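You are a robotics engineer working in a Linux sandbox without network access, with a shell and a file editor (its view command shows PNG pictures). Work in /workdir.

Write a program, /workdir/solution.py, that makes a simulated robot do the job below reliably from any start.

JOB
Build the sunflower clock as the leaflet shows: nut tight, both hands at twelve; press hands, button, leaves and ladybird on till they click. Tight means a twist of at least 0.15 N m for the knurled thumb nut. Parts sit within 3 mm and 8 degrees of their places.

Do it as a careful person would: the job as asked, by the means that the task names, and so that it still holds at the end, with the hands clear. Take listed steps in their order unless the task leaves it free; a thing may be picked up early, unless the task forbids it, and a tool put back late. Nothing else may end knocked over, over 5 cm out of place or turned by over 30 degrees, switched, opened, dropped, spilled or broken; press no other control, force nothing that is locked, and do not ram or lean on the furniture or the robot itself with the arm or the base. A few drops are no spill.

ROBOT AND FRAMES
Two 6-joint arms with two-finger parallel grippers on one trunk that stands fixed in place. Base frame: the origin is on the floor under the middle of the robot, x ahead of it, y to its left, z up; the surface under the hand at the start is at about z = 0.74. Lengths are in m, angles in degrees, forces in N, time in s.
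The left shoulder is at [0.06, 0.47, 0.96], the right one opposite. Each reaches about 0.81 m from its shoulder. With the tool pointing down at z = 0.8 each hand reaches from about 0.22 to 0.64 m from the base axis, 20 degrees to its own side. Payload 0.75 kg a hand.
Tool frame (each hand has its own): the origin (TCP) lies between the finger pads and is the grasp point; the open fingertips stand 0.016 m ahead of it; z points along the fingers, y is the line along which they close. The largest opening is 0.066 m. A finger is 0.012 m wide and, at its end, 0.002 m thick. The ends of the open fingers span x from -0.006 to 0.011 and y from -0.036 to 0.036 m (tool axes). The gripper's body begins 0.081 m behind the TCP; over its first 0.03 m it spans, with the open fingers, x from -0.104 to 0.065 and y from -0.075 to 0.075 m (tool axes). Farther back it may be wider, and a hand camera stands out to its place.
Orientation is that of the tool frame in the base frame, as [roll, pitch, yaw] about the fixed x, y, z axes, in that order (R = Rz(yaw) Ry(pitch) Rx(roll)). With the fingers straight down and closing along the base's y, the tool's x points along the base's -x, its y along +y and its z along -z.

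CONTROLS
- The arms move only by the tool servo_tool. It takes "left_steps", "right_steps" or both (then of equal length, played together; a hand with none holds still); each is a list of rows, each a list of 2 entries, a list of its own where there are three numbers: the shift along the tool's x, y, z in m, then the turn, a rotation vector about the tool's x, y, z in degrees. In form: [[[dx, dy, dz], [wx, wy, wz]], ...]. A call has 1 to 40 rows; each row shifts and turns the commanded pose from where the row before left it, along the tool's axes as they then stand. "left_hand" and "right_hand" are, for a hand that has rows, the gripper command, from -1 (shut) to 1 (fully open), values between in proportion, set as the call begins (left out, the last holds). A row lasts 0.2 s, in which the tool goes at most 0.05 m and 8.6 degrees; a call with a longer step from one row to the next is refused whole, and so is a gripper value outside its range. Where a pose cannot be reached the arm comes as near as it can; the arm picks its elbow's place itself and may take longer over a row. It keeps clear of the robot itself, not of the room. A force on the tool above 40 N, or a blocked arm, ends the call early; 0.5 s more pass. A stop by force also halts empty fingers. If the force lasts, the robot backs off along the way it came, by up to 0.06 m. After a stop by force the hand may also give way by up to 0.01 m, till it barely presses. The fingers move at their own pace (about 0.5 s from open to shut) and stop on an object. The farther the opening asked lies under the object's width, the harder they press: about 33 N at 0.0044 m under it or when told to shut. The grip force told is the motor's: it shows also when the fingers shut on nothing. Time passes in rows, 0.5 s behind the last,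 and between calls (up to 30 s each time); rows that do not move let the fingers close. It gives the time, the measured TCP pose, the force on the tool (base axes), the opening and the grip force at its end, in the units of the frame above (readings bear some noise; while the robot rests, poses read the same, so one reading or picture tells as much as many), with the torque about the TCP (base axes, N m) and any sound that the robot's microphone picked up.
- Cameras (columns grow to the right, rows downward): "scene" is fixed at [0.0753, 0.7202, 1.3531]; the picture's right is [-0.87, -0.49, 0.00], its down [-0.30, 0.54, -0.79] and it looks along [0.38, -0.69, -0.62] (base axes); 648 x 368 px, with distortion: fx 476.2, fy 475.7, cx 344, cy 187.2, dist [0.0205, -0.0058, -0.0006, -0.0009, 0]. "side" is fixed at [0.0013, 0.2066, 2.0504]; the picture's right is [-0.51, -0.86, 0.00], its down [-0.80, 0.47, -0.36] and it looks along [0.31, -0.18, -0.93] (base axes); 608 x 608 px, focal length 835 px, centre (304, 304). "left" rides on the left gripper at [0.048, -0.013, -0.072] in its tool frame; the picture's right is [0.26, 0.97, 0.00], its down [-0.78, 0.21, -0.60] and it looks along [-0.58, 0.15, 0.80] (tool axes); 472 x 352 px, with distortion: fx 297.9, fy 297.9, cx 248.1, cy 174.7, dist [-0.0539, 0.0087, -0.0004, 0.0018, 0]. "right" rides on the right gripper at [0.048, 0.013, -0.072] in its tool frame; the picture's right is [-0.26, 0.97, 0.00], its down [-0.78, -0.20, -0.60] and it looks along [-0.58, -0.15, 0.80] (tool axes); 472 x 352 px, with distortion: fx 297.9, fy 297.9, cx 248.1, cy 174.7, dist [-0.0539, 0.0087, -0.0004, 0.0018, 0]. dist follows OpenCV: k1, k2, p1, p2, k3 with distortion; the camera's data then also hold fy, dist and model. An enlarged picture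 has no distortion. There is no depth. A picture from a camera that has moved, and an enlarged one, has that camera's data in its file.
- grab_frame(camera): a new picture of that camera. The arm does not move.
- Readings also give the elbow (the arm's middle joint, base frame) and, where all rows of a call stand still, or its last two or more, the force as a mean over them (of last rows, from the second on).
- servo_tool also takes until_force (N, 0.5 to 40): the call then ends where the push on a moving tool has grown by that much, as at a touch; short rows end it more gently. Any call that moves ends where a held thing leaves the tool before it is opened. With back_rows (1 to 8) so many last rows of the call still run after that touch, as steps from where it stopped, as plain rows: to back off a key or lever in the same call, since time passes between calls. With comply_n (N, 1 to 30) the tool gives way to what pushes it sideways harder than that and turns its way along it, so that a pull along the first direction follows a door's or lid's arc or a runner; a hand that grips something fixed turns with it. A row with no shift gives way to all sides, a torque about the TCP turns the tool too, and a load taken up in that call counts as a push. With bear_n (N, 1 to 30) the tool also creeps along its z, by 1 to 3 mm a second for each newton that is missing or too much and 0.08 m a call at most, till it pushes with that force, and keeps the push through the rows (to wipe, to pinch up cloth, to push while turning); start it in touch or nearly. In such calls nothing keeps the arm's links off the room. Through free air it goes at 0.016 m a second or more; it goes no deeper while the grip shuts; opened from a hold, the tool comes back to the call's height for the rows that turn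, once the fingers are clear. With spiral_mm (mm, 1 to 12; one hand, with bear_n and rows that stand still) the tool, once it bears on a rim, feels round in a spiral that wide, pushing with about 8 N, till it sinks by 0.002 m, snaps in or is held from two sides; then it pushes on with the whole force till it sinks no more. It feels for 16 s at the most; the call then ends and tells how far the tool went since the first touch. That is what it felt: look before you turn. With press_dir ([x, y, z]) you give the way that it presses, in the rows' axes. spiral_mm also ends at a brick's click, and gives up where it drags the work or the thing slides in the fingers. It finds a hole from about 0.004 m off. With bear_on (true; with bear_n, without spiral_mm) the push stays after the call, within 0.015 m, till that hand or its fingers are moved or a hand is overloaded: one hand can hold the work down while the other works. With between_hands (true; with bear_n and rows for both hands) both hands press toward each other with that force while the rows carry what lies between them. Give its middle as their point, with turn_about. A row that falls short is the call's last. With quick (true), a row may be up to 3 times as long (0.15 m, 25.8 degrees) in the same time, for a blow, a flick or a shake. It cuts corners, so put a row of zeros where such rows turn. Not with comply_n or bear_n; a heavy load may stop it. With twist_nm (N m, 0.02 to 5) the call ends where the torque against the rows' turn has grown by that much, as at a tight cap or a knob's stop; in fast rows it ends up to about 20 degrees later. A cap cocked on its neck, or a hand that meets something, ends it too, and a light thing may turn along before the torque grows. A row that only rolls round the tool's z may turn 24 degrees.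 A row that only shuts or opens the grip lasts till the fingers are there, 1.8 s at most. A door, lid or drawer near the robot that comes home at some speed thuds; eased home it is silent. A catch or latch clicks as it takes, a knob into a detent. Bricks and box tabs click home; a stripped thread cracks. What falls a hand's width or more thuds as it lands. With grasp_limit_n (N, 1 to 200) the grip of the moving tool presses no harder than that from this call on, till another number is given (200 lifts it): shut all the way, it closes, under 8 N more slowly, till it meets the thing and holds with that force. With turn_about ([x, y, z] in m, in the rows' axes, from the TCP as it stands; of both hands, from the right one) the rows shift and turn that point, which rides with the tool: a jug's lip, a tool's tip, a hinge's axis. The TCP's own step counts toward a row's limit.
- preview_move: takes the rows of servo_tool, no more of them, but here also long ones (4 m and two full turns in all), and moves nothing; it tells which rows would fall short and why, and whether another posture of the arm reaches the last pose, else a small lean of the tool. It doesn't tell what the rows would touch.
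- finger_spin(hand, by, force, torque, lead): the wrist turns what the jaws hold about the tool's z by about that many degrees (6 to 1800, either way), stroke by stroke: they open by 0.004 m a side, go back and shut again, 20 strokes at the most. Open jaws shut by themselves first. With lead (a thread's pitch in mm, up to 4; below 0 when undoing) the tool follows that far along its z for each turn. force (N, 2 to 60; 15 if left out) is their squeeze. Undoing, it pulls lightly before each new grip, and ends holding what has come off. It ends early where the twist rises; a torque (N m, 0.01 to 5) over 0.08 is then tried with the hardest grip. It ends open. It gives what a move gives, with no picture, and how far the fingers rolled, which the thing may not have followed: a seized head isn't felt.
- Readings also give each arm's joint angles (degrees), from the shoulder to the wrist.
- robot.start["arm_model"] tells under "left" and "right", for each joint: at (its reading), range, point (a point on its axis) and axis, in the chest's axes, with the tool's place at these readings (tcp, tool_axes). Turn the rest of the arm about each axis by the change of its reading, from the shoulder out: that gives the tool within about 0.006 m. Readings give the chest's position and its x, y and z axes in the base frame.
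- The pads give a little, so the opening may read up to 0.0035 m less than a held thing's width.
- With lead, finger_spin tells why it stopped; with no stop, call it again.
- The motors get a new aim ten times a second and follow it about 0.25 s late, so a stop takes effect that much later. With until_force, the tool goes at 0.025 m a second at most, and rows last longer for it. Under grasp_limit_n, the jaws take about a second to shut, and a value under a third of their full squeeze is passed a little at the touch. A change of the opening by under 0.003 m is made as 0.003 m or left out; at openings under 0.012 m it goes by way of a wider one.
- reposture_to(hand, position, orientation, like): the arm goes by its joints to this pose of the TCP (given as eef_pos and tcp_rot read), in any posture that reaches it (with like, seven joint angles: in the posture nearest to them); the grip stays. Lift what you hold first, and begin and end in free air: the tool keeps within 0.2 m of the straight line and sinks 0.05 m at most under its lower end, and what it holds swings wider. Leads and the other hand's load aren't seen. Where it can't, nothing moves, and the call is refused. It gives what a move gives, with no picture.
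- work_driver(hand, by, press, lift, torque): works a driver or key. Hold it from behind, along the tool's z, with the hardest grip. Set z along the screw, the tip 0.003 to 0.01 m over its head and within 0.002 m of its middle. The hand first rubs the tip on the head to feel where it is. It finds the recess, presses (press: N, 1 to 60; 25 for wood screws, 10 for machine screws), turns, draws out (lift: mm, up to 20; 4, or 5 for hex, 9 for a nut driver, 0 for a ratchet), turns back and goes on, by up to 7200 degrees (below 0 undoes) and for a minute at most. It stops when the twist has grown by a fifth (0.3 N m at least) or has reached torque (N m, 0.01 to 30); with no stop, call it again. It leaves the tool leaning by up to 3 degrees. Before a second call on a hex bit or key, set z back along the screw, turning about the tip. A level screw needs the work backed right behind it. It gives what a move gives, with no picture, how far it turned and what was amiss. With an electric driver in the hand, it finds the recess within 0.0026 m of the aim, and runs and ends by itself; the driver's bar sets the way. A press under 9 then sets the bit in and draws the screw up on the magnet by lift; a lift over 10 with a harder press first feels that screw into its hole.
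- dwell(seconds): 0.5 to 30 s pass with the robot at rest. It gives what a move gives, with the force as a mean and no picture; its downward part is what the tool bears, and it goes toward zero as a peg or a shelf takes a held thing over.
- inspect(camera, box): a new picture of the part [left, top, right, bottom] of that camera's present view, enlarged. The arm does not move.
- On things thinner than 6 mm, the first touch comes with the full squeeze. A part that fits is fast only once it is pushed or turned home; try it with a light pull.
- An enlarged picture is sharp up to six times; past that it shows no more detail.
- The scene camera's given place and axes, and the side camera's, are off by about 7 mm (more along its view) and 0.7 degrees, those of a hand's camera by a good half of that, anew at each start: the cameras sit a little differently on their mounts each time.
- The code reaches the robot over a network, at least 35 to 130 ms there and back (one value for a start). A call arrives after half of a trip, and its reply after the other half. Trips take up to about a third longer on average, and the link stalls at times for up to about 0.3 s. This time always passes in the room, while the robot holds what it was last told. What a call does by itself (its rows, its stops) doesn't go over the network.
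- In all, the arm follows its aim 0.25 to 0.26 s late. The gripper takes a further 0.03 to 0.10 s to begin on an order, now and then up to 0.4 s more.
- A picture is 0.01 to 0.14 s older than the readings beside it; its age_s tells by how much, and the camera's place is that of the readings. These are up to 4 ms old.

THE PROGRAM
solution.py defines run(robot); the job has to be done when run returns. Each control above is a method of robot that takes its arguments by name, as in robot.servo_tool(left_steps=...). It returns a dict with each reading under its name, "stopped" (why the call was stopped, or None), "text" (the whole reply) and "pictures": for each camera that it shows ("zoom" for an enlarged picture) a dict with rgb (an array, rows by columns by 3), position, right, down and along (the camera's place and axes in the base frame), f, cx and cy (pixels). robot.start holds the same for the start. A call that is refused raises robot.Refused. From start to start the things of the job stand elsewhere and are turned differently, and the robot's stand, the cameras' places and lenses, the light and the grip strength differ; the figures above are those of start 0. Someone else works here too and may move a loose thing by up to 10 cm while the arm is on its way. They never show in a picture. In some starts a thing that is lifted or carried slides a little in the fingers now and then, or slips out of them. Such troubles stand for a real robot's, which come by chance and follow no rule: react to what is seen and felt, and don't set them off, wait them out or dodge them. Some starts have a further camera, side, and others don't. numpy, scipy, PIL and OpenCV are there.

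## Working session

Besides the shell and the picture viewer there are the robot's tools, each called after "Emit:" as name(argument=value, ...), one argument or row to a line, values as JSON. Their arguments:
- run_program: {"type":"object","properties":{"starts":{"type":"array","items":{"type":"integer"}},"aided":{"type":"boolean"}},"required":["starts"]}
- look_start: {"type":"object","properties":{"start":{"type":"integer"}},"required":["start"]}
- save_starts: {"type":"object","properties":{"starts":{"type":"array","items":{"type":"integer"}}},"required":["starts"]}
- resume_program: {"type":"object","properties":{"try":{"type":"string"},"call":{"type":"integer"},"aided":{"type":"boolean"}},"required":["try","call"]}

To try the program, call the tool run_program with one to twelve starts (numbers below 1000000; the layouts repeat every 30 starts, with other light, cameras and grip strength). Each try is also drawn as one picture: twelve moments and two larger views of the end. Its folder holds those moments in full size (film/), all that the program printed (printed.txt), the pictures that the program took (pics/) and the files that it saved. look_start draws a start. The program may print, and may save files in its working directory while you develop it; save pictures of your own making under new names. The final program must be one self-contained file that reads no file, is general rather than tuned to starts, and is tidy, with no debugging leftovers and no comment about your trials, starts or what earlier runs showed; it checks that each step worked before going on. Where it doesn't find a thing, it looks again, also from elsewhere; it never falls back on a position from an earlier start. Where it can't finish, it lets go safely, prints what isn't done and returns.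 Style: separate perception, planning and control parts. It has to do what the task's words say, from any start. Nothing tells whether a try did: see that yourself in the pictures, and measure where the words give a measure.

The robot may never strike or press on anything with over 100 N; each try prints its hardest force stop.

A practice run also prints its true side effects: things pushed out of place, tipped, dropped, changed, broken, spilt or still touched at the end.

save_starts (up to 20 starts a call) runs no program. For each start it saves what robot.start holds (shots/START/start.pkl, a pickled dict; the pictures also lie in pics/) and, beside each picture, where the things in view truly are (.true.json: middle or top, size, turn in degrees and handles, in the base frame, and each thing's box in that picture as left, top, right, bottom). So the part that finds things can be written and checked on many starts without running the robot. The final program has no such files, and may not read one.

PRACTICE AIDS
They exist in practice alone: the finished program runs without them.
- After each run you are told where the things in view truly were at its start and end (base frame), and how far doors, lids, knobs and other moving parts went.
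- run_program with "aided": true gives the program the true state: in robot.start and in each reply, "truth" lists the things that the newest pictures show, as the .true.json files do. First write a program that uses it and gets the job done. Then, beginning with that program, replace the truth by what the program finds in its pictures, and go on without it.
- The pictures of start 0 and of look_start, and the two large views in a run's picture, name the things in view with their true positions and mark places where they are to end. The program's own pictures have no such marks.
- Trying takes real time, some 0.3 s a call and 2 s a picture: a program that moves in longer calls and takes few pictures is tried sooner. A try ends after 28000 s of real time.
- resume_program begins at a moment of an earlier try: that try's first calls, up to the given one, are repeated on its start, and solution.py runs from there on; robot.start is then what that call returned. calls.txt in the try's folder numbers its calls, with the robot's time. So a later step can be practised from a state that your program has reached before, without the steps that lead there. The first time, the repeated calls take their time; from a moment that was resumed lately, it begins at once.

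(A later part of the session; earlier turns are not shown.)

```bash
cd /workdir; cat src/25_scene* src/30_kin* src/35_plan*
```

```text
# =============================================================================
# Perception: what is where
# =============================================================================

class Part(Body):
    """A part of the kit. Its frame rides on nothing while it lies loose, else on a hand or on the stalk."""

    def __init__(self, kind, pose):
        super().__init__(kind.solids, Frame(pose))
        self.kind = kind
        self.certainty = 0.0

    @property
    def pose(self):
        return self.frame.world()

    def surroundings(self, margin):
        hull = self.world_hull()
        return np.vstack([hull + margin * way for way in np.vstack([np.eye(3), -np.eye(3)])[[0, 1, 3, 4]]])


FIXED = 1e-3


def lying(shift, turn_by):
    """The slack of a thing that lies flat."""
    return [shift, shift, FIXED, FIXED, FIXED, turn_by]


def loose(shift, turn_by):
    return [shift] * 3 + [turn_by] * 3


class Scene:
    """The parts and the other things on the table, as the hands' cameras show them."""

    def __init__(self, arms):
        self.arms = arms
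        self.parts = {}
        self.table_colours = {}
        self.strangers = np.zeros((0, 2))

    def hiders(self):
        return [*self.parts.values(), *(body for arm in self.arms for body in (arm.palm, *arm.fingers.values()))]

    def riding(self, frame):
        return [part for part in self.parts.values() if part.frame.parent is frame]

    def colour_view(self, arm, view):
        if arm not in self.table_colours:
            self.table_colours[arm] = table_colour(view)
        return ColourView(view, self.table_colours[arm])

    def calibrate(self, arm, slack=4.0):
        """Finds how the camera sits on the hand from where it sees the fingers; returns how well they fit."""
        fingers = list(arm.fingers.values())
        view = arm.picture()
        fit = Fit([view], [fingers], self.hiders(), {arm.camera: loose(slack, 0.1 * slack)})
        if slack > 1:
            fit.catch(0.012, 0).refine((20, 12, 8))
        return fit.refine((5, 3, 2)).keep(0.75)

    def spot(self, arm, kinds):
        """Looks for these parts in what the hand's camera shows now, and keeps the likeliest of each."""
        colours = self.colour_view(arm, arm.picture())
        for kind in kinds:
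            for merit, pose in colours.candidates(kind)[:3]:
                known = self.parts.pop(kind, None)
                same = known and norm(known.pose[:2, 3] - pose[:2, 3]) < 0.025
                taken = any(norm(apply(p.pose, p.kind.skin)[:, :2] - pose[:2, 3]).min() < 6 * MM
                            for p in self.parts.values() if p.certainty > 0.75 and p.kind is not STALK)
                part = None if taken or (same and known.certainty > 0.8) else self.examine(arm, kind, pose)
                best = max(filter(None, (known, part)), key=lambda p: p.certainty, default=None)
                if best:
                    self.parts[kind] = best
        colours.view.frame = Frame(arm.camera.world())
        return colours

    def examine(self, arm, kind, pose):
        """The part, if an enlarged picture bears it out near that pose."""
        part = Part(kind, pose)
        view = arm.picture(part.surroundings(0.015))
        hiders, tool = self.hiders() + [part], arm.pose
        slack = {part.frame: lying(10, 10), arm.tool: [1, 1, 2, 2, 2, FIXED] if part.radius > 0.05 else loose(0.3, 0.2)}
        Fit([view], [[part]], hiders, slack).catch(0.012).refine((14, 10, 6, 4))
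        trials, found = [], part.pose
        for other in (np.eye(4), *kind.lookalikes):
            part.frame.local = found @ other
            fit = Fit([view], [[part]], hiders, {part.frame: lying(3, 3)}).refine((6, 3))
            trials.append((fit.agreement([part]), part.pose))
        part.frame.local = max(trials, key=lambda trial: trial[0])[1]
        fit = Fit([view], [[part]], hiders, slack).refine((4, 2))
        shown = fit.support([part], view)[1] / max(len(Outline(view, part, [part]).points), 1)
        colour = self.colour_view(arm, view).share(part, kind.colours, hiders)
        part.certainty = fit.agreement([part]) * min(1, 0.3 + shown) * min(1, 0.4 + colour)
        if part.certainty < 0.55:
            arm.tool.local = tool
            return None
        return part

    def map_strangers(self, views):
        """Notes where coloured things stand that are no part of the kit."""
        vivid, bare = np.zeros(MAP_SHAPE, bool), np.zeros(MAP_SHAPE, bool)
        for colours in views:
            mask = 1 - colours.mask(PLAIN)
            _, blobs = cv2.connectedComponents(mask)
            pixels = colours.view.project(np.vstack([apply(p.pose, p.kind.skin) for p in self.parts.values()]))
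            columns, rows = np.round(pixels[colours.view.inside(pixels)]).astype(int).T
            mask[np.isin(blobs, blobs[rows, columns])] = 0
            vivid |= cv2.morphologyEx(colours.from_above(mask, 0), cv2.MORPH_OPEN, disc_mask(5 * MM)) > 0
            bare |= cv2.erode(colours.from_above(colours.mask(['table']), 0), disc_mask(8 * MM)) > 0
        self.strangers = MAP_CORNER + np.argwhere((vivid & ~bare)[::3, ::3])[:, ::-1] * 3 * CELL

    def sight(self, arm, part, doubt):
        """Measures a part on the table, which may be that far off, and the hand's pose with it."""
        view = arm.picture(part.surroundings(doubt + 5 * MM))
        far = doubt / (10 * MM)
        slack = {part.frame: lying(doubt / MM, 3), arm.tool: [1, 1, 1 + 3 * far, 0.5 + far, 0.5 + far, 0.3]}
        return Fit([view], [[part]], self.hiders(), slack).solve(doubt, 8 * DEG).keep()

    def sight_held(self, arm, part, doubt):
        """Measures how a part sits in the hand."""
        view = arm.picture(part.surroundings(doubt + 3 * MM))
        slack = {part.frame: loose(doubt / MM, 1.5 * doubt / MM)}
        return Fit([view], [[part]], self.hiders(), slack).solve(doubt).keep()

    def clock(self):
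        """The stalk and what is on it."""
        return [self.parts[STALK], *self.riding(self.parts[STALK].frame)]

    def sight_clock(self, arm, doubt):
        """Measures where a hand that has come from afar is, from the whole clock."""
        clock = self.clock()
        view = arm.picture(np.vstack([part.surroundings(doubt) for part in clock]))
        slack = {arm.tool: loose(doubt / MM / 3, 1), clock[0].frame: lying(1, 1)}
        return Fit([view], [clock], self.hiders(), slack).solve(doubt).keep()

    def watch(self, builder, observer, part, slack):
        """Measures a part against the clock, from the hand that handles it and from the side."""
        clock = self.clock()
        clock[0].frame.local = flat_pose(*clock[0].pose[:2, 3], TABLE_Z, yaw_of(clock[0].pose))
        post = clock[0].pose @ part.kind.seat_pose()
        around = apply(post, np.c_[circle(0.032, 8), np.zeros(8)])
        near = [point + offset for point in (post[:3, 3], part.pose[:3, 3]) for offset in (-0.015 * UP, 0.02 * UP)]
        views = [builder.picture(np.vstack([around, around - 0.02 * UP, part.surroundings(3 * MM)])),
                 observer.picture(np.vstack([around, near]))]
        slacks = {built.frame: loose(0.1, 0.1) for built in clock[1:]}
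        slacks.update({clock[0].frame: [1, 1, FIXED, 0.2, 0.2, 0.5], part.frame: slack,
                       builder.tool: loose(1, 0.5), observer.tool: loose(0.5, 0.1)})
        groups = [[part], [built for built in clock if built is not part]]
        return Fit(views, groups, self.hiders(), slacks).solve(5 * MM).keep(0.45)


# =============================================================================
# Planning: the arm's kinematics
# =============================================================================

class Kinematics:
    """One arm's six joints, from the model that the robot gives."""
    WEIGHTS = np.repeat([1.0, 0.15], 3)
    LEAST_BEND = 18 * DEG

    def __init__(self, model, chest):
        real = self.real = [k for k, axis in enumerate(model['axis']) if any(axis)]
        self.zero = np.radians(model['at'])[real]
        self.limits = np.radians(model['range'])[real].T
        self.points = apply(chest, np.array(model['point'])[real])
        self.axes = unit(np.array(model['axis'])[real]) @ chest[:3, :3].T
        self.tool = chest @ pose_of(model['tcp'], nearest_rotation(np.array(model['tool_axes']).T))
        self.shoulder, elbow, wrist = self.points[[1, 2, 4]]
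        links = np.array([elbow - self.shoulder, wrist - elbow, self.tool[:3, 3] - wrist])
        self.lengths = norm(links)
        self.bearing = bearing_of(wrist - self.shoulder)
        self.slopes = np.arctan2(links[:, 2], links @ heading(self.bearing))
        self.limits[0, 2] = self.zero[2] + self.slopes[1] - self.slopes[0] + self.LEAST_BEND

    def forward(self, joints):
        """The tool's pose and its Jacobian in base axes."""
        pose, points, axes = np.eye(4), [], []
        for point, axis, angle in zip(self.points, self.axes, joints - self.zero):
            points.append(apply(pose, point))
            axes.append(pose[:3, :3] @ axis)
            rotation = turn(axis * angle)
            pose = pose @ pose_of(point - rotation @ point, rotation)
        pose, axes = pose @ self.tool, np.array(axes)
        return pose, np.vstack([np.cross(axes, pose[:3, 3] - points).T, axes.T])

    def pose(self, joints):
        return self.forward(joints)[0]

    def correction(self, joints, target, damping=1e-4, movable=True):
        """A step of the joints toward the target that stays small where the wrist is stretched, and the error."""
        pose, jacobian = self.forward(joints)
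        error = self.WEIGHTS * np.r_[target[:3, 3] - pose[:3, 3], turn_vector(target[:3, :3] @ pose[:3, :3].T)]
        jacobian = self.WEIGHTS[:, None] * jacobian * movable
        return np.linalg.solve(jacobian.T @ jacobian + damping * np.eye(6), jacobian.T @ error), norm(error)

    def solve(self, target, joints, limits=(-np.inf, np.inf)):
        """The joints near the given ones, and within the limits, that come closest to the target."""
        joints = np.clip(joints, *limits)
        for _ in range(15):
            step, miss = self.correction(joints, target)
            if miss < 0.02 * MM:
                break
            blocked = np.where(step > 0, joints >= limits[1], joints <= limits[0])
            if blocked.any():
                step, _ = self.correction(joints, target, movable=~blocked)
            joints = np.clip(joints + step * min(1, 0.5 / max(np.abs(step).max(), 1e-9)), *limits)
        return joints

    def rough_posture(self, target):
        """The joints, with the elbow up and the forearm unrolled, that put the wrist where the target needs it."""
        away = target[:3, 3] - self.lengths[2] * target[:3, 2] - self.shoulder
        bearing, rise = bearing_of(away), np.arctan2(away[2], np.hypot(*away[:2]))
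        bend = np.arccos(min(norm(away) / self.lengths[:2].sum(), 1))
        slopes = [rise + bend, rise - bend, np.arctan2(target[2, 2], target[:3, 2] @ heading(bearing))]
        joints = self.zero.copy()
        joints[0] += np.sign(self.axes[0, 2]) * wrap(bearing - self.bearing)
        joints[[1, 2, 4]] -= np.diff(np.r_[0, slopes - self.slopes])
        roll = yaw_of(target @ HANGING) - yaw_of(self.tool @ HANGING) - bearing + self.bearing
        joints[3], joints[5] = 0, wrap(joints[5] + np.sign(self.axes[5, 2]) * roll)
        return joints

    def leeway(self, joints):
        """How far the joints stay from their limits, as an angle at the shoulder."""
        return (np.minimum(joints - self.limits[0], self.limits[1] - joints) * [1, 1, 0.5, 1, 1, 0.5]).min()


# =============================================================================
# Planning: grips, places and ways
# =============================================================================

@dataclass
class Move:
    """One arm takes a part and sets it down at the goal, a pose on the table or on the stalk."""
    cost: float
    arm: object
    pinch: Pinch
    hold: np.ndarray        # the tool's pose in the part's frame
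    goal: np.ndarray = None


def hold_of(pinch, tilt):
    """The tool's pose in the part's frame; a tilt leans the camera's side down, which lengthens the reach."""
    over = flat_pose(*np.array([pinch.x, pinch.y, pinch.z]) * MM, pinch.bearing * DEG)
    lean = pose_of(np.sin(tilt * DEG) * np.array([-4, 0, 5]) * MM, turn((0, tilt * DEG, 0)))
    return over @ lean @ HANGING @ pose_of(-FINGERTIPS)


def opening_for(pinch):
    return (pinch.width + (11 if pinch.width > 45 else 18)) * MM


def footprint(kind, pose):
    return apply(pose, kind.rim)


def clock_footprint(pose):
    """The table that the finished clock covers."""
    return np.vstack([footprint(STALK, pose)] + [footprint(kind, pose @ kind.seat_pose()) for kind in (RING, LEAVES)])


def room_map(point_sets):
    """For each cell of the table, how far it is from the nearest of the points."""
    free = np.ones(MAP_SHAPE, np.uint8)
    for points in point_sets:
        free[cells_of(points)] = 0
    return cv2.distanceTransform(free, cv2.DIST_L2, 5) * CELL


def shortfall(value, wanted, step):
    return (np.maximum(wanted - value, 0) / step) ** 2


def cheapest(moves):
    return min((move for move in moves if np.isfinite(move.cost)), key=lambda move: move.cost, default=None)


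class Planner:
    """Chooses where the clock is built, which hand takes a part and how, and where parts wait.

    It only uses the table within the outline of where the kit lay at first, and takes a leaning card to stand
    right behind that.
    """
    FINGERS = {side: (finger_shape(side), finger_root(side)) for side in (-1, 1)}
    EASY_REACH = 0.54
    STRANGER_HEIGHTS = (0.02, 0.04, 0.06)
    CLOCK_MARGIN = 20 * MM

    def __init__(self, scene):
        self.scene, self.arms = scene, scene.arms
        points = np.vstack([footprint(part.kind, part.pose)[:, :2] for part in scene.parts.values()])
        self.area = ConvexHull(points).equations
        ys = np.arange(-0.45, 0.6, 0.015)
        far = self.area[self.area[:, 0] > 0.7]
        xs = (-(np.outer(ys, far[:, 1]) + far[:, 2]) / far[:, 0]).min(1).clip(0.55, points[:, 0].max()) + 0.025
        self.card = np.vstack([np.c_[xs + 0.5 * h, ys, np.full(len(ys), TABLE_Z + h)] for h in np.arange(0, 0.27, 0.02)])
        self.site = None

    # -- what a pose costs ------------------------------------------------------------------------------------------

    def obstacles(self, without=None):
        strangers = self.scene.strangers
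        columns = [np.c_[strangers, np.full(len(strangers), TABLE_Z + h)] for h in self.STRANGER_HEIGHTS]
        parts = [footprint(part.kind, part.pose) for part in self.scene.parts.values() if part is not without]
        return np.vstack([self.card, *columns, *parts])

    def clearance(self, pose, opening, obstacles):
        """How far the hand at that pose stays from the obstacles, and its body from the table."""
        points = apply(inverse(pose), obstacles[norm(obstacles - pose[:3, 3]) < 0.2])
        gaps = [apply(pose, block.corners)[:, 2] - TABLE_Z + 5 * MM for block in (PALM, CAMERA_HOUSING)]
        gaps += [block.distance(points) for block in (PALM, CAMERA_HOUSING)]
        for side, blocks in self.FINGERS.items():
            gaps += [block.distance(points - [0, side * opening / 2, 0]) for block in blocks]
        return np.concatenate(gaps).min()

    @staticmethod
    def strain(arm, pose):
        """Grows as the arm nears the end of its reach or has to roll its forearm."""
        joints = arm.kinematics.rough_posture(pose) - arm.offsets * [0, 1, 1, 0, 0, 0]
        leeway = arm.kinematics.leeway(joints)
        sideways = abs(pose[:3, 2] @ heading(bearing_of(pose[:3, 3] - arm.kinematics.shoulder) + np.pi / 2))
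        roll = np.arctan2(sideways, abs(np.sin(joints[4])) + 0.1)
        if leeway < -1 * DEG or roll > 55 * DEG:
            return np.inf
        return shortfall(leeway, 15 * DEG, 6 * DEG) + shortfall(leeway, 5 * DEG, 2 * DEG) + (roll / (40 * DEG)) ** 2

    def cost(self, arm, pose, opening, obstacles):
        strain = self.strain(arm, pose)
        if np.isinf(strain):
            return strain
        clearance = self.clearance(pose, opening, obstacles)
        return strain + shortfall(clearance, 14 * MM, 8 * MM) + shortfall(clearance, 3 * MM, 2 * MM)

    def grips(self, part, tilts):
        """The ways to take the part, the best first."""
        obstacles, moves = self.obstacles(part), []
        for arm, pinch, tilt in itertools.product(self.arms, part.kind.pinches, tilts):
            hold = hold_of(pinch, tilt)
            cost = self.cost(arm, part.pose @ hold, opening_for(pinch), obstacles) + (tilt / 25) ** 2 + pinch.cost
            if np.isfinite(cost):
                moves.append(Move(cost, arm, pinch, hold))
        return sorted(moves, key=lambda move: move.cost)

    def transfer(self, part, goals, tilts):
        """The best way to bring the part to one of the goals with a single grip."""
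        obstacles, grips, moves = self.obstacles(part), self.grips(part, tilts), []
        for arm in self.arms:
            for grip in [grip for grip in grips if grip.arm is arm][:1 if part.kind.period == 0 else None]:
                moves += [replace(grip, goal=goal, cost=grip.cost + self.cost(
                    arm, goal @ grip.hold, grip.pinch.width * MM + 6 * MM, obstacles)) for goal in goals]
        return cheapest(moves)

    def mounting(self, part):
        """The best way to take the part and put it on the stalk."""
        seat = self.scene.parts[STALK].pose @ part.kind.seat_pose()
        goals = [seat @ flat_pose(0, 0, 0, angle * DEG) for angle in range(0, 360, part.kind.period or 15)]
        return self.transfer(part, goals, (0, 12, 22) if part.kind in (RING, DIAL) else (0,))

    # -- places on the table ----------------------------------------------------------------------------------------

    def overhang(self, points):
        return (points[..., :2] @ self.area[:, :2].T + self.area[:, 2]).max((-1, -2))

    def in_the_way(self, points, margin, without):
        room = room_map([points])
        return [part for part in self.scene.parts.values() if part not in without and part.frame.parent is None
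                and look_up(room, footprint(part.kind, part.pose)).min() < margin]

    def choose_site(self):
        """Where the stalk is to lie: both hands reach straight down on its shaft, its stem points to the leaves' side."""
        stalk = self.scene.parts[STALK]
        side = 1 if LEAVES not in self.scene.parts else np.sign(self.scene.parts[LEAVES].pose[1, 3])
        rooms = {part: room_map([footprint(part.kind, part.pose)])
                 for part in self.scene.parts.values() if part is not stalk}
        strangers = room_map([self.scene.strangers])

        def cost(pose):
            reach = max(norm((pose[:3, 3] - arm.kinematics.shoulder)[:2]) for arm in self.arms)
            stem = side * wrap(yaw_of(pose) - np.pi / 2)
            covered = clock_footprint(pose)
            moved = sum(1 + (part.radius / 0.05) ** 2 for part, room in rooms.items()
                        if look_up(room, covered).min() < self.CLOCK_MARGIN)
            return (shortfall(-reach, -0.525, 0.02) + (wrap(stem - 110 * DEG) / (40 * DEG)) ** 4 + moved
                    + shortfall(-self.overhang(footprint(STALK, pose)), -5 * MM, 7 * MM)
                    + shortfall(look_up(strangers, covered).min(), 0.03, 5 * MM) + (pose is not stalk.pose))

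        sites = [flat_pose(x, y, TABLE_Z, side * stem * DEG + np.pi / 2) for x in np.arange(0.27, 0.395, 0.01)
                 for y in np.arange(-0.05, 0.055, 0.01) for stem in range(70, 151, 10)]
        self.site = min([stalk.pose, *sites], key=cost)

    def builders(self, kind):
        """The arms that reach the part's place on the clock."""
        seat = (self.site @ kind.seat_pose())[:3, 3] if kind.seat else self.site[:3, 3]
        reaches = {arm: norm((seat - arm.kinematics.shoulder)[:2]) for arm in self.arms}
        return [arm for arm in self.arms if reaches[arm] < max(min(reaches.values()), 0.57) + MM]

    def parking(self, part, reserved=(), may_displace=False):
        """The best way to set the part down at a free place, from which it can be built in or is nearer to that."""
        kind, others = part.kind, [other for other in self.scene.parts.values() if other is not part]
        small = [other for other in others if may_displace and other.radius < 0.04 and other.frame.parent is None]
        kept = [footprint(other.kind, other.pose) for other in others if other not in small]
        kept += [self.scene.strangers, *reserved] + ([clock_footprint(self.site)] if kind is not STALK else [])
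        room = room_map(kept)
        small_rooms = [room_map([footprint(other.kind, other.pose)]) for other in small]
        places = np.array([(x, y, TABLE_Z) for x in np.arange(0.2, 0.65, 0.012) for y in np.arange(-0.35, 0.5, 0.012)])
        places = places[self.overhang(places[:, None]) < 0]
        outline = kind.rim[::max(1, len(kind.rim) // 150)]
        pinches = np.array([(pinch.x, pinch.y, 0) for pinch in kind.pinches]) * MM
        wanted = 0.012 if part.radius > 0.05 else 0.028
        grips, obstacles, moves = self.grips(part, (0, 15, 25, 33, 40, 46, 52)), self.obstacles(part), []
        for arm in self.arms:
            shoulder = arm.kinematics.shoulder
            for grip in [grip for grip in grips if grip.arm is arm][:5]:
                for spin in (0,) if kind.period == 0 else (0, -25, 25):
                    yaws = (yaw_of(part.pose) + spin * DEG + np.arctan2(*(places - shoulder).T[1::-1])
                            - bearing_of(part.pose[:3, 3] - shoulder))
                    turns = Rotation.from_rotvec(np.outer(yaws, UP)).as_matrix()
                    points, fingertips, wrists = (places[:, None] + np.einsum('nij,kj->nki', turns, local) for local in (
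                        outline, pinches, [grip.hold[:3, 3] - arm.kinematics.lengths[2] * grip.hold[:3, 2]]))
                    reach = np.min([norm((fingertips - builder.kinematics.shoulder)[..., :2]).min(1)
                                    for builder in self.builders(kind)], axis=0)
                    gap = look_up(room, points).min(1)
                    costs = (np.maximum(reach - self.EASY_REACH, 0) / 0.01 + shortfall(gap, wanted, 8 * MM)
                             + np.where(gap < 6 * MM, np.inf, 0) + shortfall(-self.overhang(points), 0, 6 * MM)
                             + sum(2.0 * (look_up(other, points).min(1) < wanted) for other in small_rooms)
                             + norm(places - part.pose[:3, 3]) / 0.1)
                    stretch = norm(wrists[:, 0] - shoulder)
                    ranks = costs + shortfall(-stretch, -0.55, 0.015) + shortfall(stretch, 0.3, 0.03)
                    for best in np.argsort(ranks)[:4]:
                        goal = pose_of(places[best], turns[best])
                        cost = self.cost(arm, goal @ grip.hold, opening_for(grip.pinch), obstacles)
                        moves.append(replace(grip, goal=goal, cost=grip.cost + costs[best] + cost))
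        return cheapest(moves)

    # -- ways -------------------------------------------------------------------------------------------------------

    def way(self, arm, goal, load=None):
        """Joint angles that go up, across and down to the goal, as low as is clear of everything."""
        obstacles = self.obstacles(load)
        carried = load and Block(apply(load.frame.local, load.hull) / MM)
        low_points = np.vstack([FINGERTIPS[None]] + ([carried.corners] if load else []))

        def raised(pose, height):
            return shifted(pose, UP * max(0, TABLE_Z + height - apply(pose, low_points)[:, 2].min()))

        def clearance(joints):
            pose = arm.true_pose(joints)
            gap = self.clearance(pose, arm.gap, obstacles)
            return min(gap, carried.distance(apply(inverse(pose), obstacles)).min()) if load else gap

        options = []
        for height, timing in itertools.product((0.045, 0.075, 0.135) if load else (0.135,), (1, 0.35, 3)):
            rise, above = arm.line(raised(arm.pose, height)), raised(goal, height)
            first, last = rise[-1], arm.joints_for(above)
            across = []
            for share in np.linspace(0, 1, int(np.abs((last - first) / [1, 1, 2, 3, 3, 3]).max() / (4 * DEG)) + 2)[1:]:
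                joints = first + (last - first) * np.r_[[share] * 5, share ** timing]
                pose = arm.true_pose(joints)
                level = (1 - share) * arm.true_pose(first)[2, 3] + share * above[2, 3]
                across.append(arm.joints_for(shifted(pose, UP * (level - pose[2, 3])), joints))
            gap = min(clearance(joints) for joints in across)
            options.append((min(gap, 15 * MM), -len(options), rise + across + arm.line(goal, across[-1])))
            if gap >= 15 * MM:
                break
        return max(options)[2]

    @staticmethod
    def lookout(arm, target, distance=0.29, dip=20 * DEG, tilt=20 * DEG):
        """A pose on the shoulder's side of the target from which the camera sees it between the open fingers."""
        toward = heading(bearing_of(arm.kinematics.shoulder - target))
        rotation = turn(UP * bearing_of(toward)) @ turn((0, tilt, 0)) @ HANGING[:3, :3]
        camera = target + distance * (np.cos(dip) * toward + np.sin(dip) * UP)
        return pose_of(camera - rotation[:, 0] * arm.camera.local[0, 3] - rotation[:, 2] * arm.camera.local[2, 3], rotation)

    @staticmethod
    def viewpoint(arm, x, y, z, tilt=-10 * DEG):
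        """A pose that faces ahead, with y counted toward the arm's own side."""
        return pose_of((x, y * np.sign(arm.kinematics.shoulder[1]), z), turn(UP * np.pi) @ turn((0, tilt, 0)) @ HANGING[:3, :3])
```

```bash
cd /workdir; cat src/40_arm* src/50_job*
```

```text
# =============================================================================
# Control: one arm with its hand and camera
# =============================================================================

def camera_pose(picture):
    return pose_of(picture['position'], nearest_rotation(np.c_[picture['right'], picture['down'], picture['along']]))


class Arm:
    """Moves one hand to true poses.

    The readings are off from the truth, and the joints stay behind their command. The first error is learned from
    the fits that move the frame `tool`, the second from the moves themselves, for each joint and direction.
    """
    PLAY = np.radians([0.11, 0.9, 0.33, 0.25, 0.25, 0.25])
    SAG = np.radians([0, 1.25, 0.25, 0, 0, 0])
    SPARE = np.radians([[1], [-1]])
    ROW_SHIFT, ROW_TURN, ROWS = 0.04, 7.5 * DEG, 40

    def __init__(self, robot, side):
        start = robot.start
        self.robot, self.side = robot, side
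        chest = pose_of(start['chest position'], nearest_rotation(np.array(start['chest axes']).T))
        self.kinematics = Kinematics(start['arm_model'][side], chest)
        lens = start['pictures'][side]
        self.focal, self.centre = lens['f'], np.array([lens['cx'], lens['cy']])
        self.picture_size = np.array(lens['rgb'].shape[1::-1])
        self.joints = self.kinematics.zero
        self.offsets, self.remainder = np.zeros(6), np.eye(4)
        self.tool = Frame(self.kinematics.tool)
        self.told_camera = inverse(self.read_pose(start)) @ camera_pose(lens)
        self.camera = Frame(self.told_camera, self.tool)
        self.fingers = {s: Body([finger_shape(s), finger_root(s)], Frame(np.eye(4), self.tool)) for s in (-1, 1)}
        self.palm = Body([PALM], self.tool)
        self.note(start)
        self.lead, self.slack = -self.SAG, self.PLAY
        self.command = self.joints + self.lead

    # -- readings ---------------------------------------------------------------------------------------------------

    def read_pose(self, reply):
        angles = reply[f'{self.side}_tcp_rot']
        return pose_of(reply[f'{self.side}_eef_pos'], Rotation.from_euler('xyz', angles, degrees=True).as_matrix())

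    def note(self, reply):
        self.reply = reply
        self.gap = reply[f'{self.side}_finger_gap']
        for side, finger in self.fingers.items():
            finger.frame.local = flat_pose(0, side * self.gap / 2)
        self.note_pose(self.read_pose(reply), np.radians(reply[f'{self.side}_joint angles'])[self.kinematics.real])

    def note_pose(self, read_pose, near):
        self.learn()
        self.joints = self.kinematics.solve(read_pose, near)
        self.tool.local = self.true_pose(self.joints)

    def learn(self):
        """Takes what the fits have changed in the tool's pose into the joints' offsets."""
        step, _ = self.kinematics.correction(self.joints + self.offsets, self.tool.local, damping=2e-3)
        self.offsets = self.offsets + step
        self.remainder = inverse(self.kinematics.pose(self.joints + self.offsets)) @ self.tool.local

    def true_pose(self, joints):
        return self.kinematics.pose(joints + self.offsets) @ self.remainder

    def joints_for(self, pose, near=None):
        """The joint readings at which the tool truly has that pose, or comes nearest to it."""
        self.learn()
        pose = pose @ inverse(self.remainder)
        near = self.kinematics.rough_posture(pose) if near is None else near + self.offsets
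        return self.kinematics.solve(pose, near, self.kinematics.limits + self.offsets + self.SPARE) - self.offsets

    @property
    def pose(self):
        return self.tool.local

    def picture(self, points=None):
        """A picture that is enlarged to the given points."""
        full = self.picture_size
        corner, size = np.zeros(2), full
        if points is not None:
            local = apply(inverse(self.camera.world()), points)
            pixels = self.centre + self.focal * local[:, :2] / np.maximum(local[:, 2:], 0.01)
            low, high = np.clip([pixels.min(0), pixels.max(0)], 0, full)
            size = full * np.clip(((high - low) / full).max(), 1 / 6, 1)
            corner = np.clip((low + high - size) / 2, 0, full - size)
        box = [int(round(value)) for value in (*corner, *(corner + size))]
        picture = self.robot.inspect(camera=self.side, box=box)['pictures']['zoom']
        self.note_pose(camera_pose(picture) @ inverse(self.told_camera), self.joints)
        return View(picture, self.camera)

    # -- moves ------------------------------------------------------------------------------------------------------

    def rows(self, commands, pace=1.0):
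        """The rows that take the command through these joint angles."""
        rows, pose = [], self.kinematics.pose(self.command)
        for command in commands:
            step = step_between(pose, self.kinematics.pose(command))
            count = max(norm(step[:3]) / self.ROW_SHIFT, norm(step[3:]) / self.ROW_TURN,
                        np.abs(command - self.command).max() / self.ROW_TURN) / pace
            for joints in np.linspace(self.command, command, int(count) + 2)[1:]:
                step = step_between(pose, self.kinematics.pose(joints))
                rows.append([step[:3].tolist(), np.degrees(step[3:]).tolist()])
                pose = nudge(pose, step)
            self.command = command
        return rows

    def play(self, rows, **options):
        """Plays the rows; returns whether they all ran as given."""
        for first in range(0, len(rows), self.ROWS):
            self.note(self.robot.servo_tool(**{f'{self.side}_steps': rows[first:first + self.ROWS]}, **options))
            if self.reply['stopped']:
                self.command = self.joints
                return False
            if 'out of reach' in self.reply['text']:
                self.command = self.joints + self.lead
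                return False
        return True

    def follow(self, path, pace=1.0, free=True, **options):
        """Goes through these joint angles.

        A joint that is to move is commanded ahead by its slack; one that is not rests in the middle of it. In free
        air, what the joints fall short by is made up for next time.
        """
        commands, before, ways = [], self.joints, np.zeros(6)
        for joints in path:
            moving = np.abs(joints - before) > 0.04 * DEG
            ways, before = np.where(moving, np.sign(joints - before), ways), np.where(moving, joints, before)
            commands.append(joints + self.lead + ways * self.slack)
        ran = self.play(self.rows(commands, pace), **options)
        if ran and free:
            short = np.clip(path[-1] - self.joints, -DEG, DEG) * np.abs(ways)
            self.lead = self.lead + 0.4 * short
            self.slack = np.clip(self.slack + 0.12 * short * ways, 0.6 * self.PLAY, 1.5 * self.PLAY)
        return ran

    def levers(self, point):
        """How a point that rides on the tool moves with each joint."""
        pose, jacobian = self.kinematics.forward(self.joints + self.offsets)
        return jacobian[:3] + np.cross(jacobian[3:].T, point - pose[:3, 3]).T

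    def dip_way(self, point):
        """How the point moves for each metre that the shoulder alone lowers it."""
        lever = self.levers(point)[:, 1]
        return -lever / lever[2]

    def dip(self, point, depth, free=True):
        """Lowers the point by the shoulder alone, which leaves out the scatter of the other joints."""
        self.follow([self.joints - np.eye(6)[1] * depth / self.levers(point)[2, 1]], 0.06, free)

    def trim(self, point, shift, tolerance):
        """Shifts the point sideways by the two wrist joints, whose steps are the finest."""
        local, goal = apply(inverse(self.pose), point), point + shift
        for _ in range(5):
            point = apply(self.pose, local)
            levers = self.levers(point)[:2, 3:5]
            if norm((goal - point)[:2]) < tolerance:
                break
            step = np.linalg.solve(levers, (goal - point)[:2])
            step *= np.abs(step) * norm(levers.T) > 0.5 * tolerance
            self.follow([self.joints + np.r_[0, 0, 0, step, 0]])

    def line(self, pose, start=None):
        """The joint angles along the straight way to the pose."""
        self.learn()
        path = [self.joints if start is None else start]
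        origin = self.true_pose(path[0])
        step = step_between(origin, pose)
        for share in np.linspace(0, 1, int(norm(step[:3]) / 0.03) + 2)[1:]:
            path.append(self.joints_for(nudge(origin, step * share), path[-1]))
        return path[1:]

    def glide(self, pose, pace=1.0, free=True, **options):
        return self.follow(self.line(pose), pace, free, **options)

    def set_gap(self, gap, **options):
        hand = float(np.clip(2 * gap / FULL_OPENING - 1, -1, 1))
        self.play([[[0, 0, 0], [0, 0, 0]]] * 2, **{f'{self.side}_hand': hand}, **options)


# =============================================================================
# Control: the job
# =============================================================================

class Setback(Exception):
    """A step has not worked; the text says how."""


class Job:
    REST = (0.30, 0.50, 1.05)
    VIEWPOINTS = ([(0.38, 0.12), (0.22, 0.10), (0.22, 0.30), (0.40, 0.28)],
                  [(0.30, 0.20), (0.42, 0.05), (0.30, 0.02), (0.20, 0.02), (0.30, 0.38)])

    def __init__(self, robot):
        self.robot = robot
        self.arms = [Arm(robot, side) for side in ('left', 'right')]
        self.scene = Scene(self.arms)
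        self.planner = None

    def other(self, arm):
        return self.arms[arm is self.arms[0]]

    @property
    def stalk(self):
        return self.scene.parts[STALK]

    # -- looking ------------------------------------------------------------------------------------------------------

    def calibrate(self, arm):
        for gap, slack in ((FULL_OPENING, 4), (25 * MM, 1), (FULL_OPENING, None)):
            arm.set_gap(gap)
            if slack:
                self.scene.calibrate(arm, slack)

    def survey(self):
        views = []
        for arm in self.arms:
            self.calibrate(arm)
        self.arms[1].glide(Planner.viewpoint(self.arms[1], *self.REST))
        for viewpoints in self.VIEWPOINTS:
            for arm in self.arms:
                for x, y in viewpoints:
                    arm.glide(Planner.viewpoint(arm, x, y, 1.03))
                    views.append(self.scene.spot(arm, sorted(KIT, key=lambda kind: -len(kind.skin) * kind.skin[:, :2].std())))
                arm.glide(Planner.viewpoint(arm, *self.REST))
            if all(kind in self.scene.parts and self.scene.parts[kind].certainty > 0.7 for kind in KIT):
                break
        self.scene.map_strangers(views)
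        self.planner = Planner(self.scene)

    # -- moving -------------------------------------------------------------------------------------------------------

    def travel(self, arm, goal, load=None):
        arm.follow(self.planner.way(arm, goal, load))

    def rest(self, arm):
        goal = Planner.viewpoint(arm, *self.REST)
        if norm(arm.pose[:3, 3] - goal[:3, 3]) > 0.05:
            self.travel(arm, goal)

    def pick(self, part, move):
        arm = move.arm
        self.rest(self.other(arm))
        self.travel(arm, shifted(part.pose @ move.hold, 0.07 * UP))
        arm.set_gap(opening_for(move.pinch))
        if not self.scene.sight(arm, part, 15 * MM):
            raise Setback('not seen')
        for height, doubt in ((22 * MM, 4 * MM), (4 * MM, 3 * MM)):
            arm.glide(shifted(part.pose @ move.hold, height * UP))
            self.scene.sight(arm, part, doubt)
        for _ in range(4):
            arm.glide(part.pose @ move.hold, 0.05)
            self.scene.sight(arm, part, 2 * MM)
            error = apply(inverse(part.pose @ move.hold) @ arm.pose, FINGERTIPS) - FINGERTIPS
            note('grip error', error / MM)
            if norm(error / [1.2, 1.5, 1.2]) < MM:
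                break
        arm.set_gap(0, grasp_limit_n=14 if part.kind in (RING, DIAL, DISC) else 200)
        note('gap', arm.gap / MM, move.pinch.width)
        self.scene.sight(arm, part, 3 * MM)
        part.frame.attach(arm.tool)
        note('hold', step_between(inverse(move.hold), part.frame.local) / U)
        arm.glide(shifted(arm.pose, 0.03 * UP))
        self.scene.sight_held(arm, part, 2 * MM)
        note('hold', step_between(inverse(move.hold), part.frame.local) / U)

    def put(self, part, move):
        arm = move.arm
        self.travel(arm, shifted(move.goal @ inverse(part.frame.local), 0.02 * UP), part)
        self.scene.sight_held(arm, part, 2 * MM)
        note('hold', step_between(inverse(move.hold), part.frame.local) / U)
        arm.glide(shifted(move.goal @ inverse(part.frame.local), -0.004 * UP), free=False)
        arm.set_gap(opening_for(move.pinch))
        part.frame.attach(None)
        part.frame.local = flat_pose(*part.pose[:2, 3], TABLE_Z, yaw_of(part.pose))
        arm.glide(shifted(arm.pose, 0.05 * UP))
        self.scene.sight(arm, part, 6 * MM)
        note('put', step_between(move.goal, part.pose) / U)

    def shift(self, part, move):
        self.pick(part, move)
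        self.put(part, move)

    def relay(self, part):
        planner = self.planner
        move = planner.parking(part, may_displace=part.radius > 0.05)
        covered = footprint(part.kind, move.goal)
        for blocker in planner.in_the_way(covered, 8 * MM, [part]):
            self.shift(blocker, planner.parking(blocker, [covered]))
        self.shift(part, move)

    def place_stalk(self):
        planner, stalk = self.planner, self.stalk
        planner.choose_site()
        stays = planner.site is stalk.pose
        for blocker in planner.in_the_way(clock_footprint(planner.site), planner.CLOCK_MARGIN, [stalk]):
            self.relay(blocker)
        for _ in range(0 if stays else 3):
            move = planner.transfer(stalk, [planner.site], (0, 15, 25, 33))
            if move and move.cost < 14:
                self.shift(stalk, move)
                break
            self.relay(stalk)
        planner.site = stalk.pose

    def offset(self, part, seat):
        """Where the part is from its seat, which is given on the stalk."""
        return step_between(self.stalk.pose @ seat, part.pose)

    def hover(self, arm, part, seat, height):
        """The tool's pose that has the part over its seat, at that height on the stalk."""
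        return self.stalk.pose @ shifted(seat, (height - seat[2, 3]) * UP) @ inverse(part.frame.local)

    def look(self, arm, part, seat):
        seen = self.scene.watch(arm, self.other(arm), part, loose(0.3, 0.5))
        offset = self.offset(part, seat)
        note('offset', seen, offset / U, 'height', (offset[2] + seat[2, 3]) / MM, 'stalk', self.stalk.pose[:3, 3] / MM, tilt_of(self.stalk.pose) / DEG)
        return offset

    def mount(self, part, move):
        arm, observer, kind = move.arm, self.other(move.arm), part.kind
        seat = inverse(self.stalk.pose) @ move.goal
        self.pick(part, move)
        self.travel(arm, self.hover(arm, part, seat, (kind.gates[0][0] + 18) * MM), part)
        self.scene.sight_held(arm, part, 2 * MM)
        self.scene.sight_clock(arm, 12 * MM)
        observer.set_gap(FULL_OPENING)
        self.travel(observer, Planner.lookout(observer, (self.stalk.pose @ seat)[:3, 3] + 0.015 * UP))
        self.scene.sight_clock(observer, 15 * MM)
        self.look(arm, part, seat)
        for gate, tolerance in kind.gates:
            self.pass_gate(arm, part, seat, gate * MM, tolerance * MM)
        checkpoint(self, 'gate_' + kind.name.split()[0])
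        self.finish(arm, part, seat, move)

    def pass_gate(self, arm, part, seat, gate, tolerance):
        for attempt in range(10):
            self.aim(arm, part, seat, gate, tolerance)
            above = self.offset(part, seat)[2] + seat[2, 3] - gate
            arm.dip(part.pose[:3, 3], above + 3.5 * MM, free=False)
            offset = self.look(arm, part, seat)
            if offset[2] + seat[2, 3] < gate - 1.2 * MM:
                note('PASSED', gate / MM, attempt)
                return
            arm.dip(part.pose[:3, 3], -3.5 * MM, free=False)
            self.look(arm, part, seat)
        raise Setback('does not go on')

    def aim(self, arm, part, seat, gate, tolerance):
        for _ in range(8):
            hole, offset = part.pose[:3, 3], self.offset(part, seat)
            above = offset[2] + seat[2, 3] - gate
            way = arm.dip_way(hole)
            miss = hole + above * way - apply(self.stalk.pose, np.r_[seat[:2, 3], gate])
            note('miss', miss[:2] / MM, 'above', above / MM)
            if not 0.8 * MM < above < 6 * MM or norm(miss) > 3 * MM or np.abs(offset[3:]).max() > 2.5 * DEG:
                higher = 3 * MM if above < 12 * MM else 5 * MM
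                arm.glide(shifted(self.hover(arm, part, seat, gate), -higher * way), 0.2)
            elif norm(miss) > 0.7 * tolerance:
                arm.trim(hole, -miss, 0.5 * tolerance)
            else:
                return
            self.look(arm, part, seat)

    def finish(self, arm, part, seat, move):
        kind = part.kind
        if kind is not NUT:
            arm.glide(self.hover(arm, part, seat, seat[2, 3] + 2 * MM), free=False)
            self.look(arm, part, seat)
            arm.glide(self.hover(arm, part, seat, seat[2, 3] - 2 * MM), free=False)
            self.look(arm, part, seat)
        if kind.clicks:
            arm.play([[[0, 0, 0], [0, 0, 0]]] * 15, bear_n=20)
            arm.command = arm.joints + arm.lead
            self.look(arm, part, seat)
        arm.set_gap(move.pinch.width * MM + 8 * MM)
        part.frame.attach(self.stalk.frame)
        arm.glide(shifted(arm.pose, 0.03 * UP))
        self.scene.watch(arm, self.other(arm), part, loose(2, 2))
        note('placed', self.offset(part, seat) / U)
        compare(self, [kind, STALK])

    def build_in(self, part):
        for attempt in range(4):
            move = self.planner.mounting(part)
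            if move and move.cost < 7 + 2 * attempt:
                break
            self.relay(part)
        self.mount(part, move)

    def run(self):
        self.survey()
        self.place_stalk()


def run(robot):
    Job(robot).run()
```

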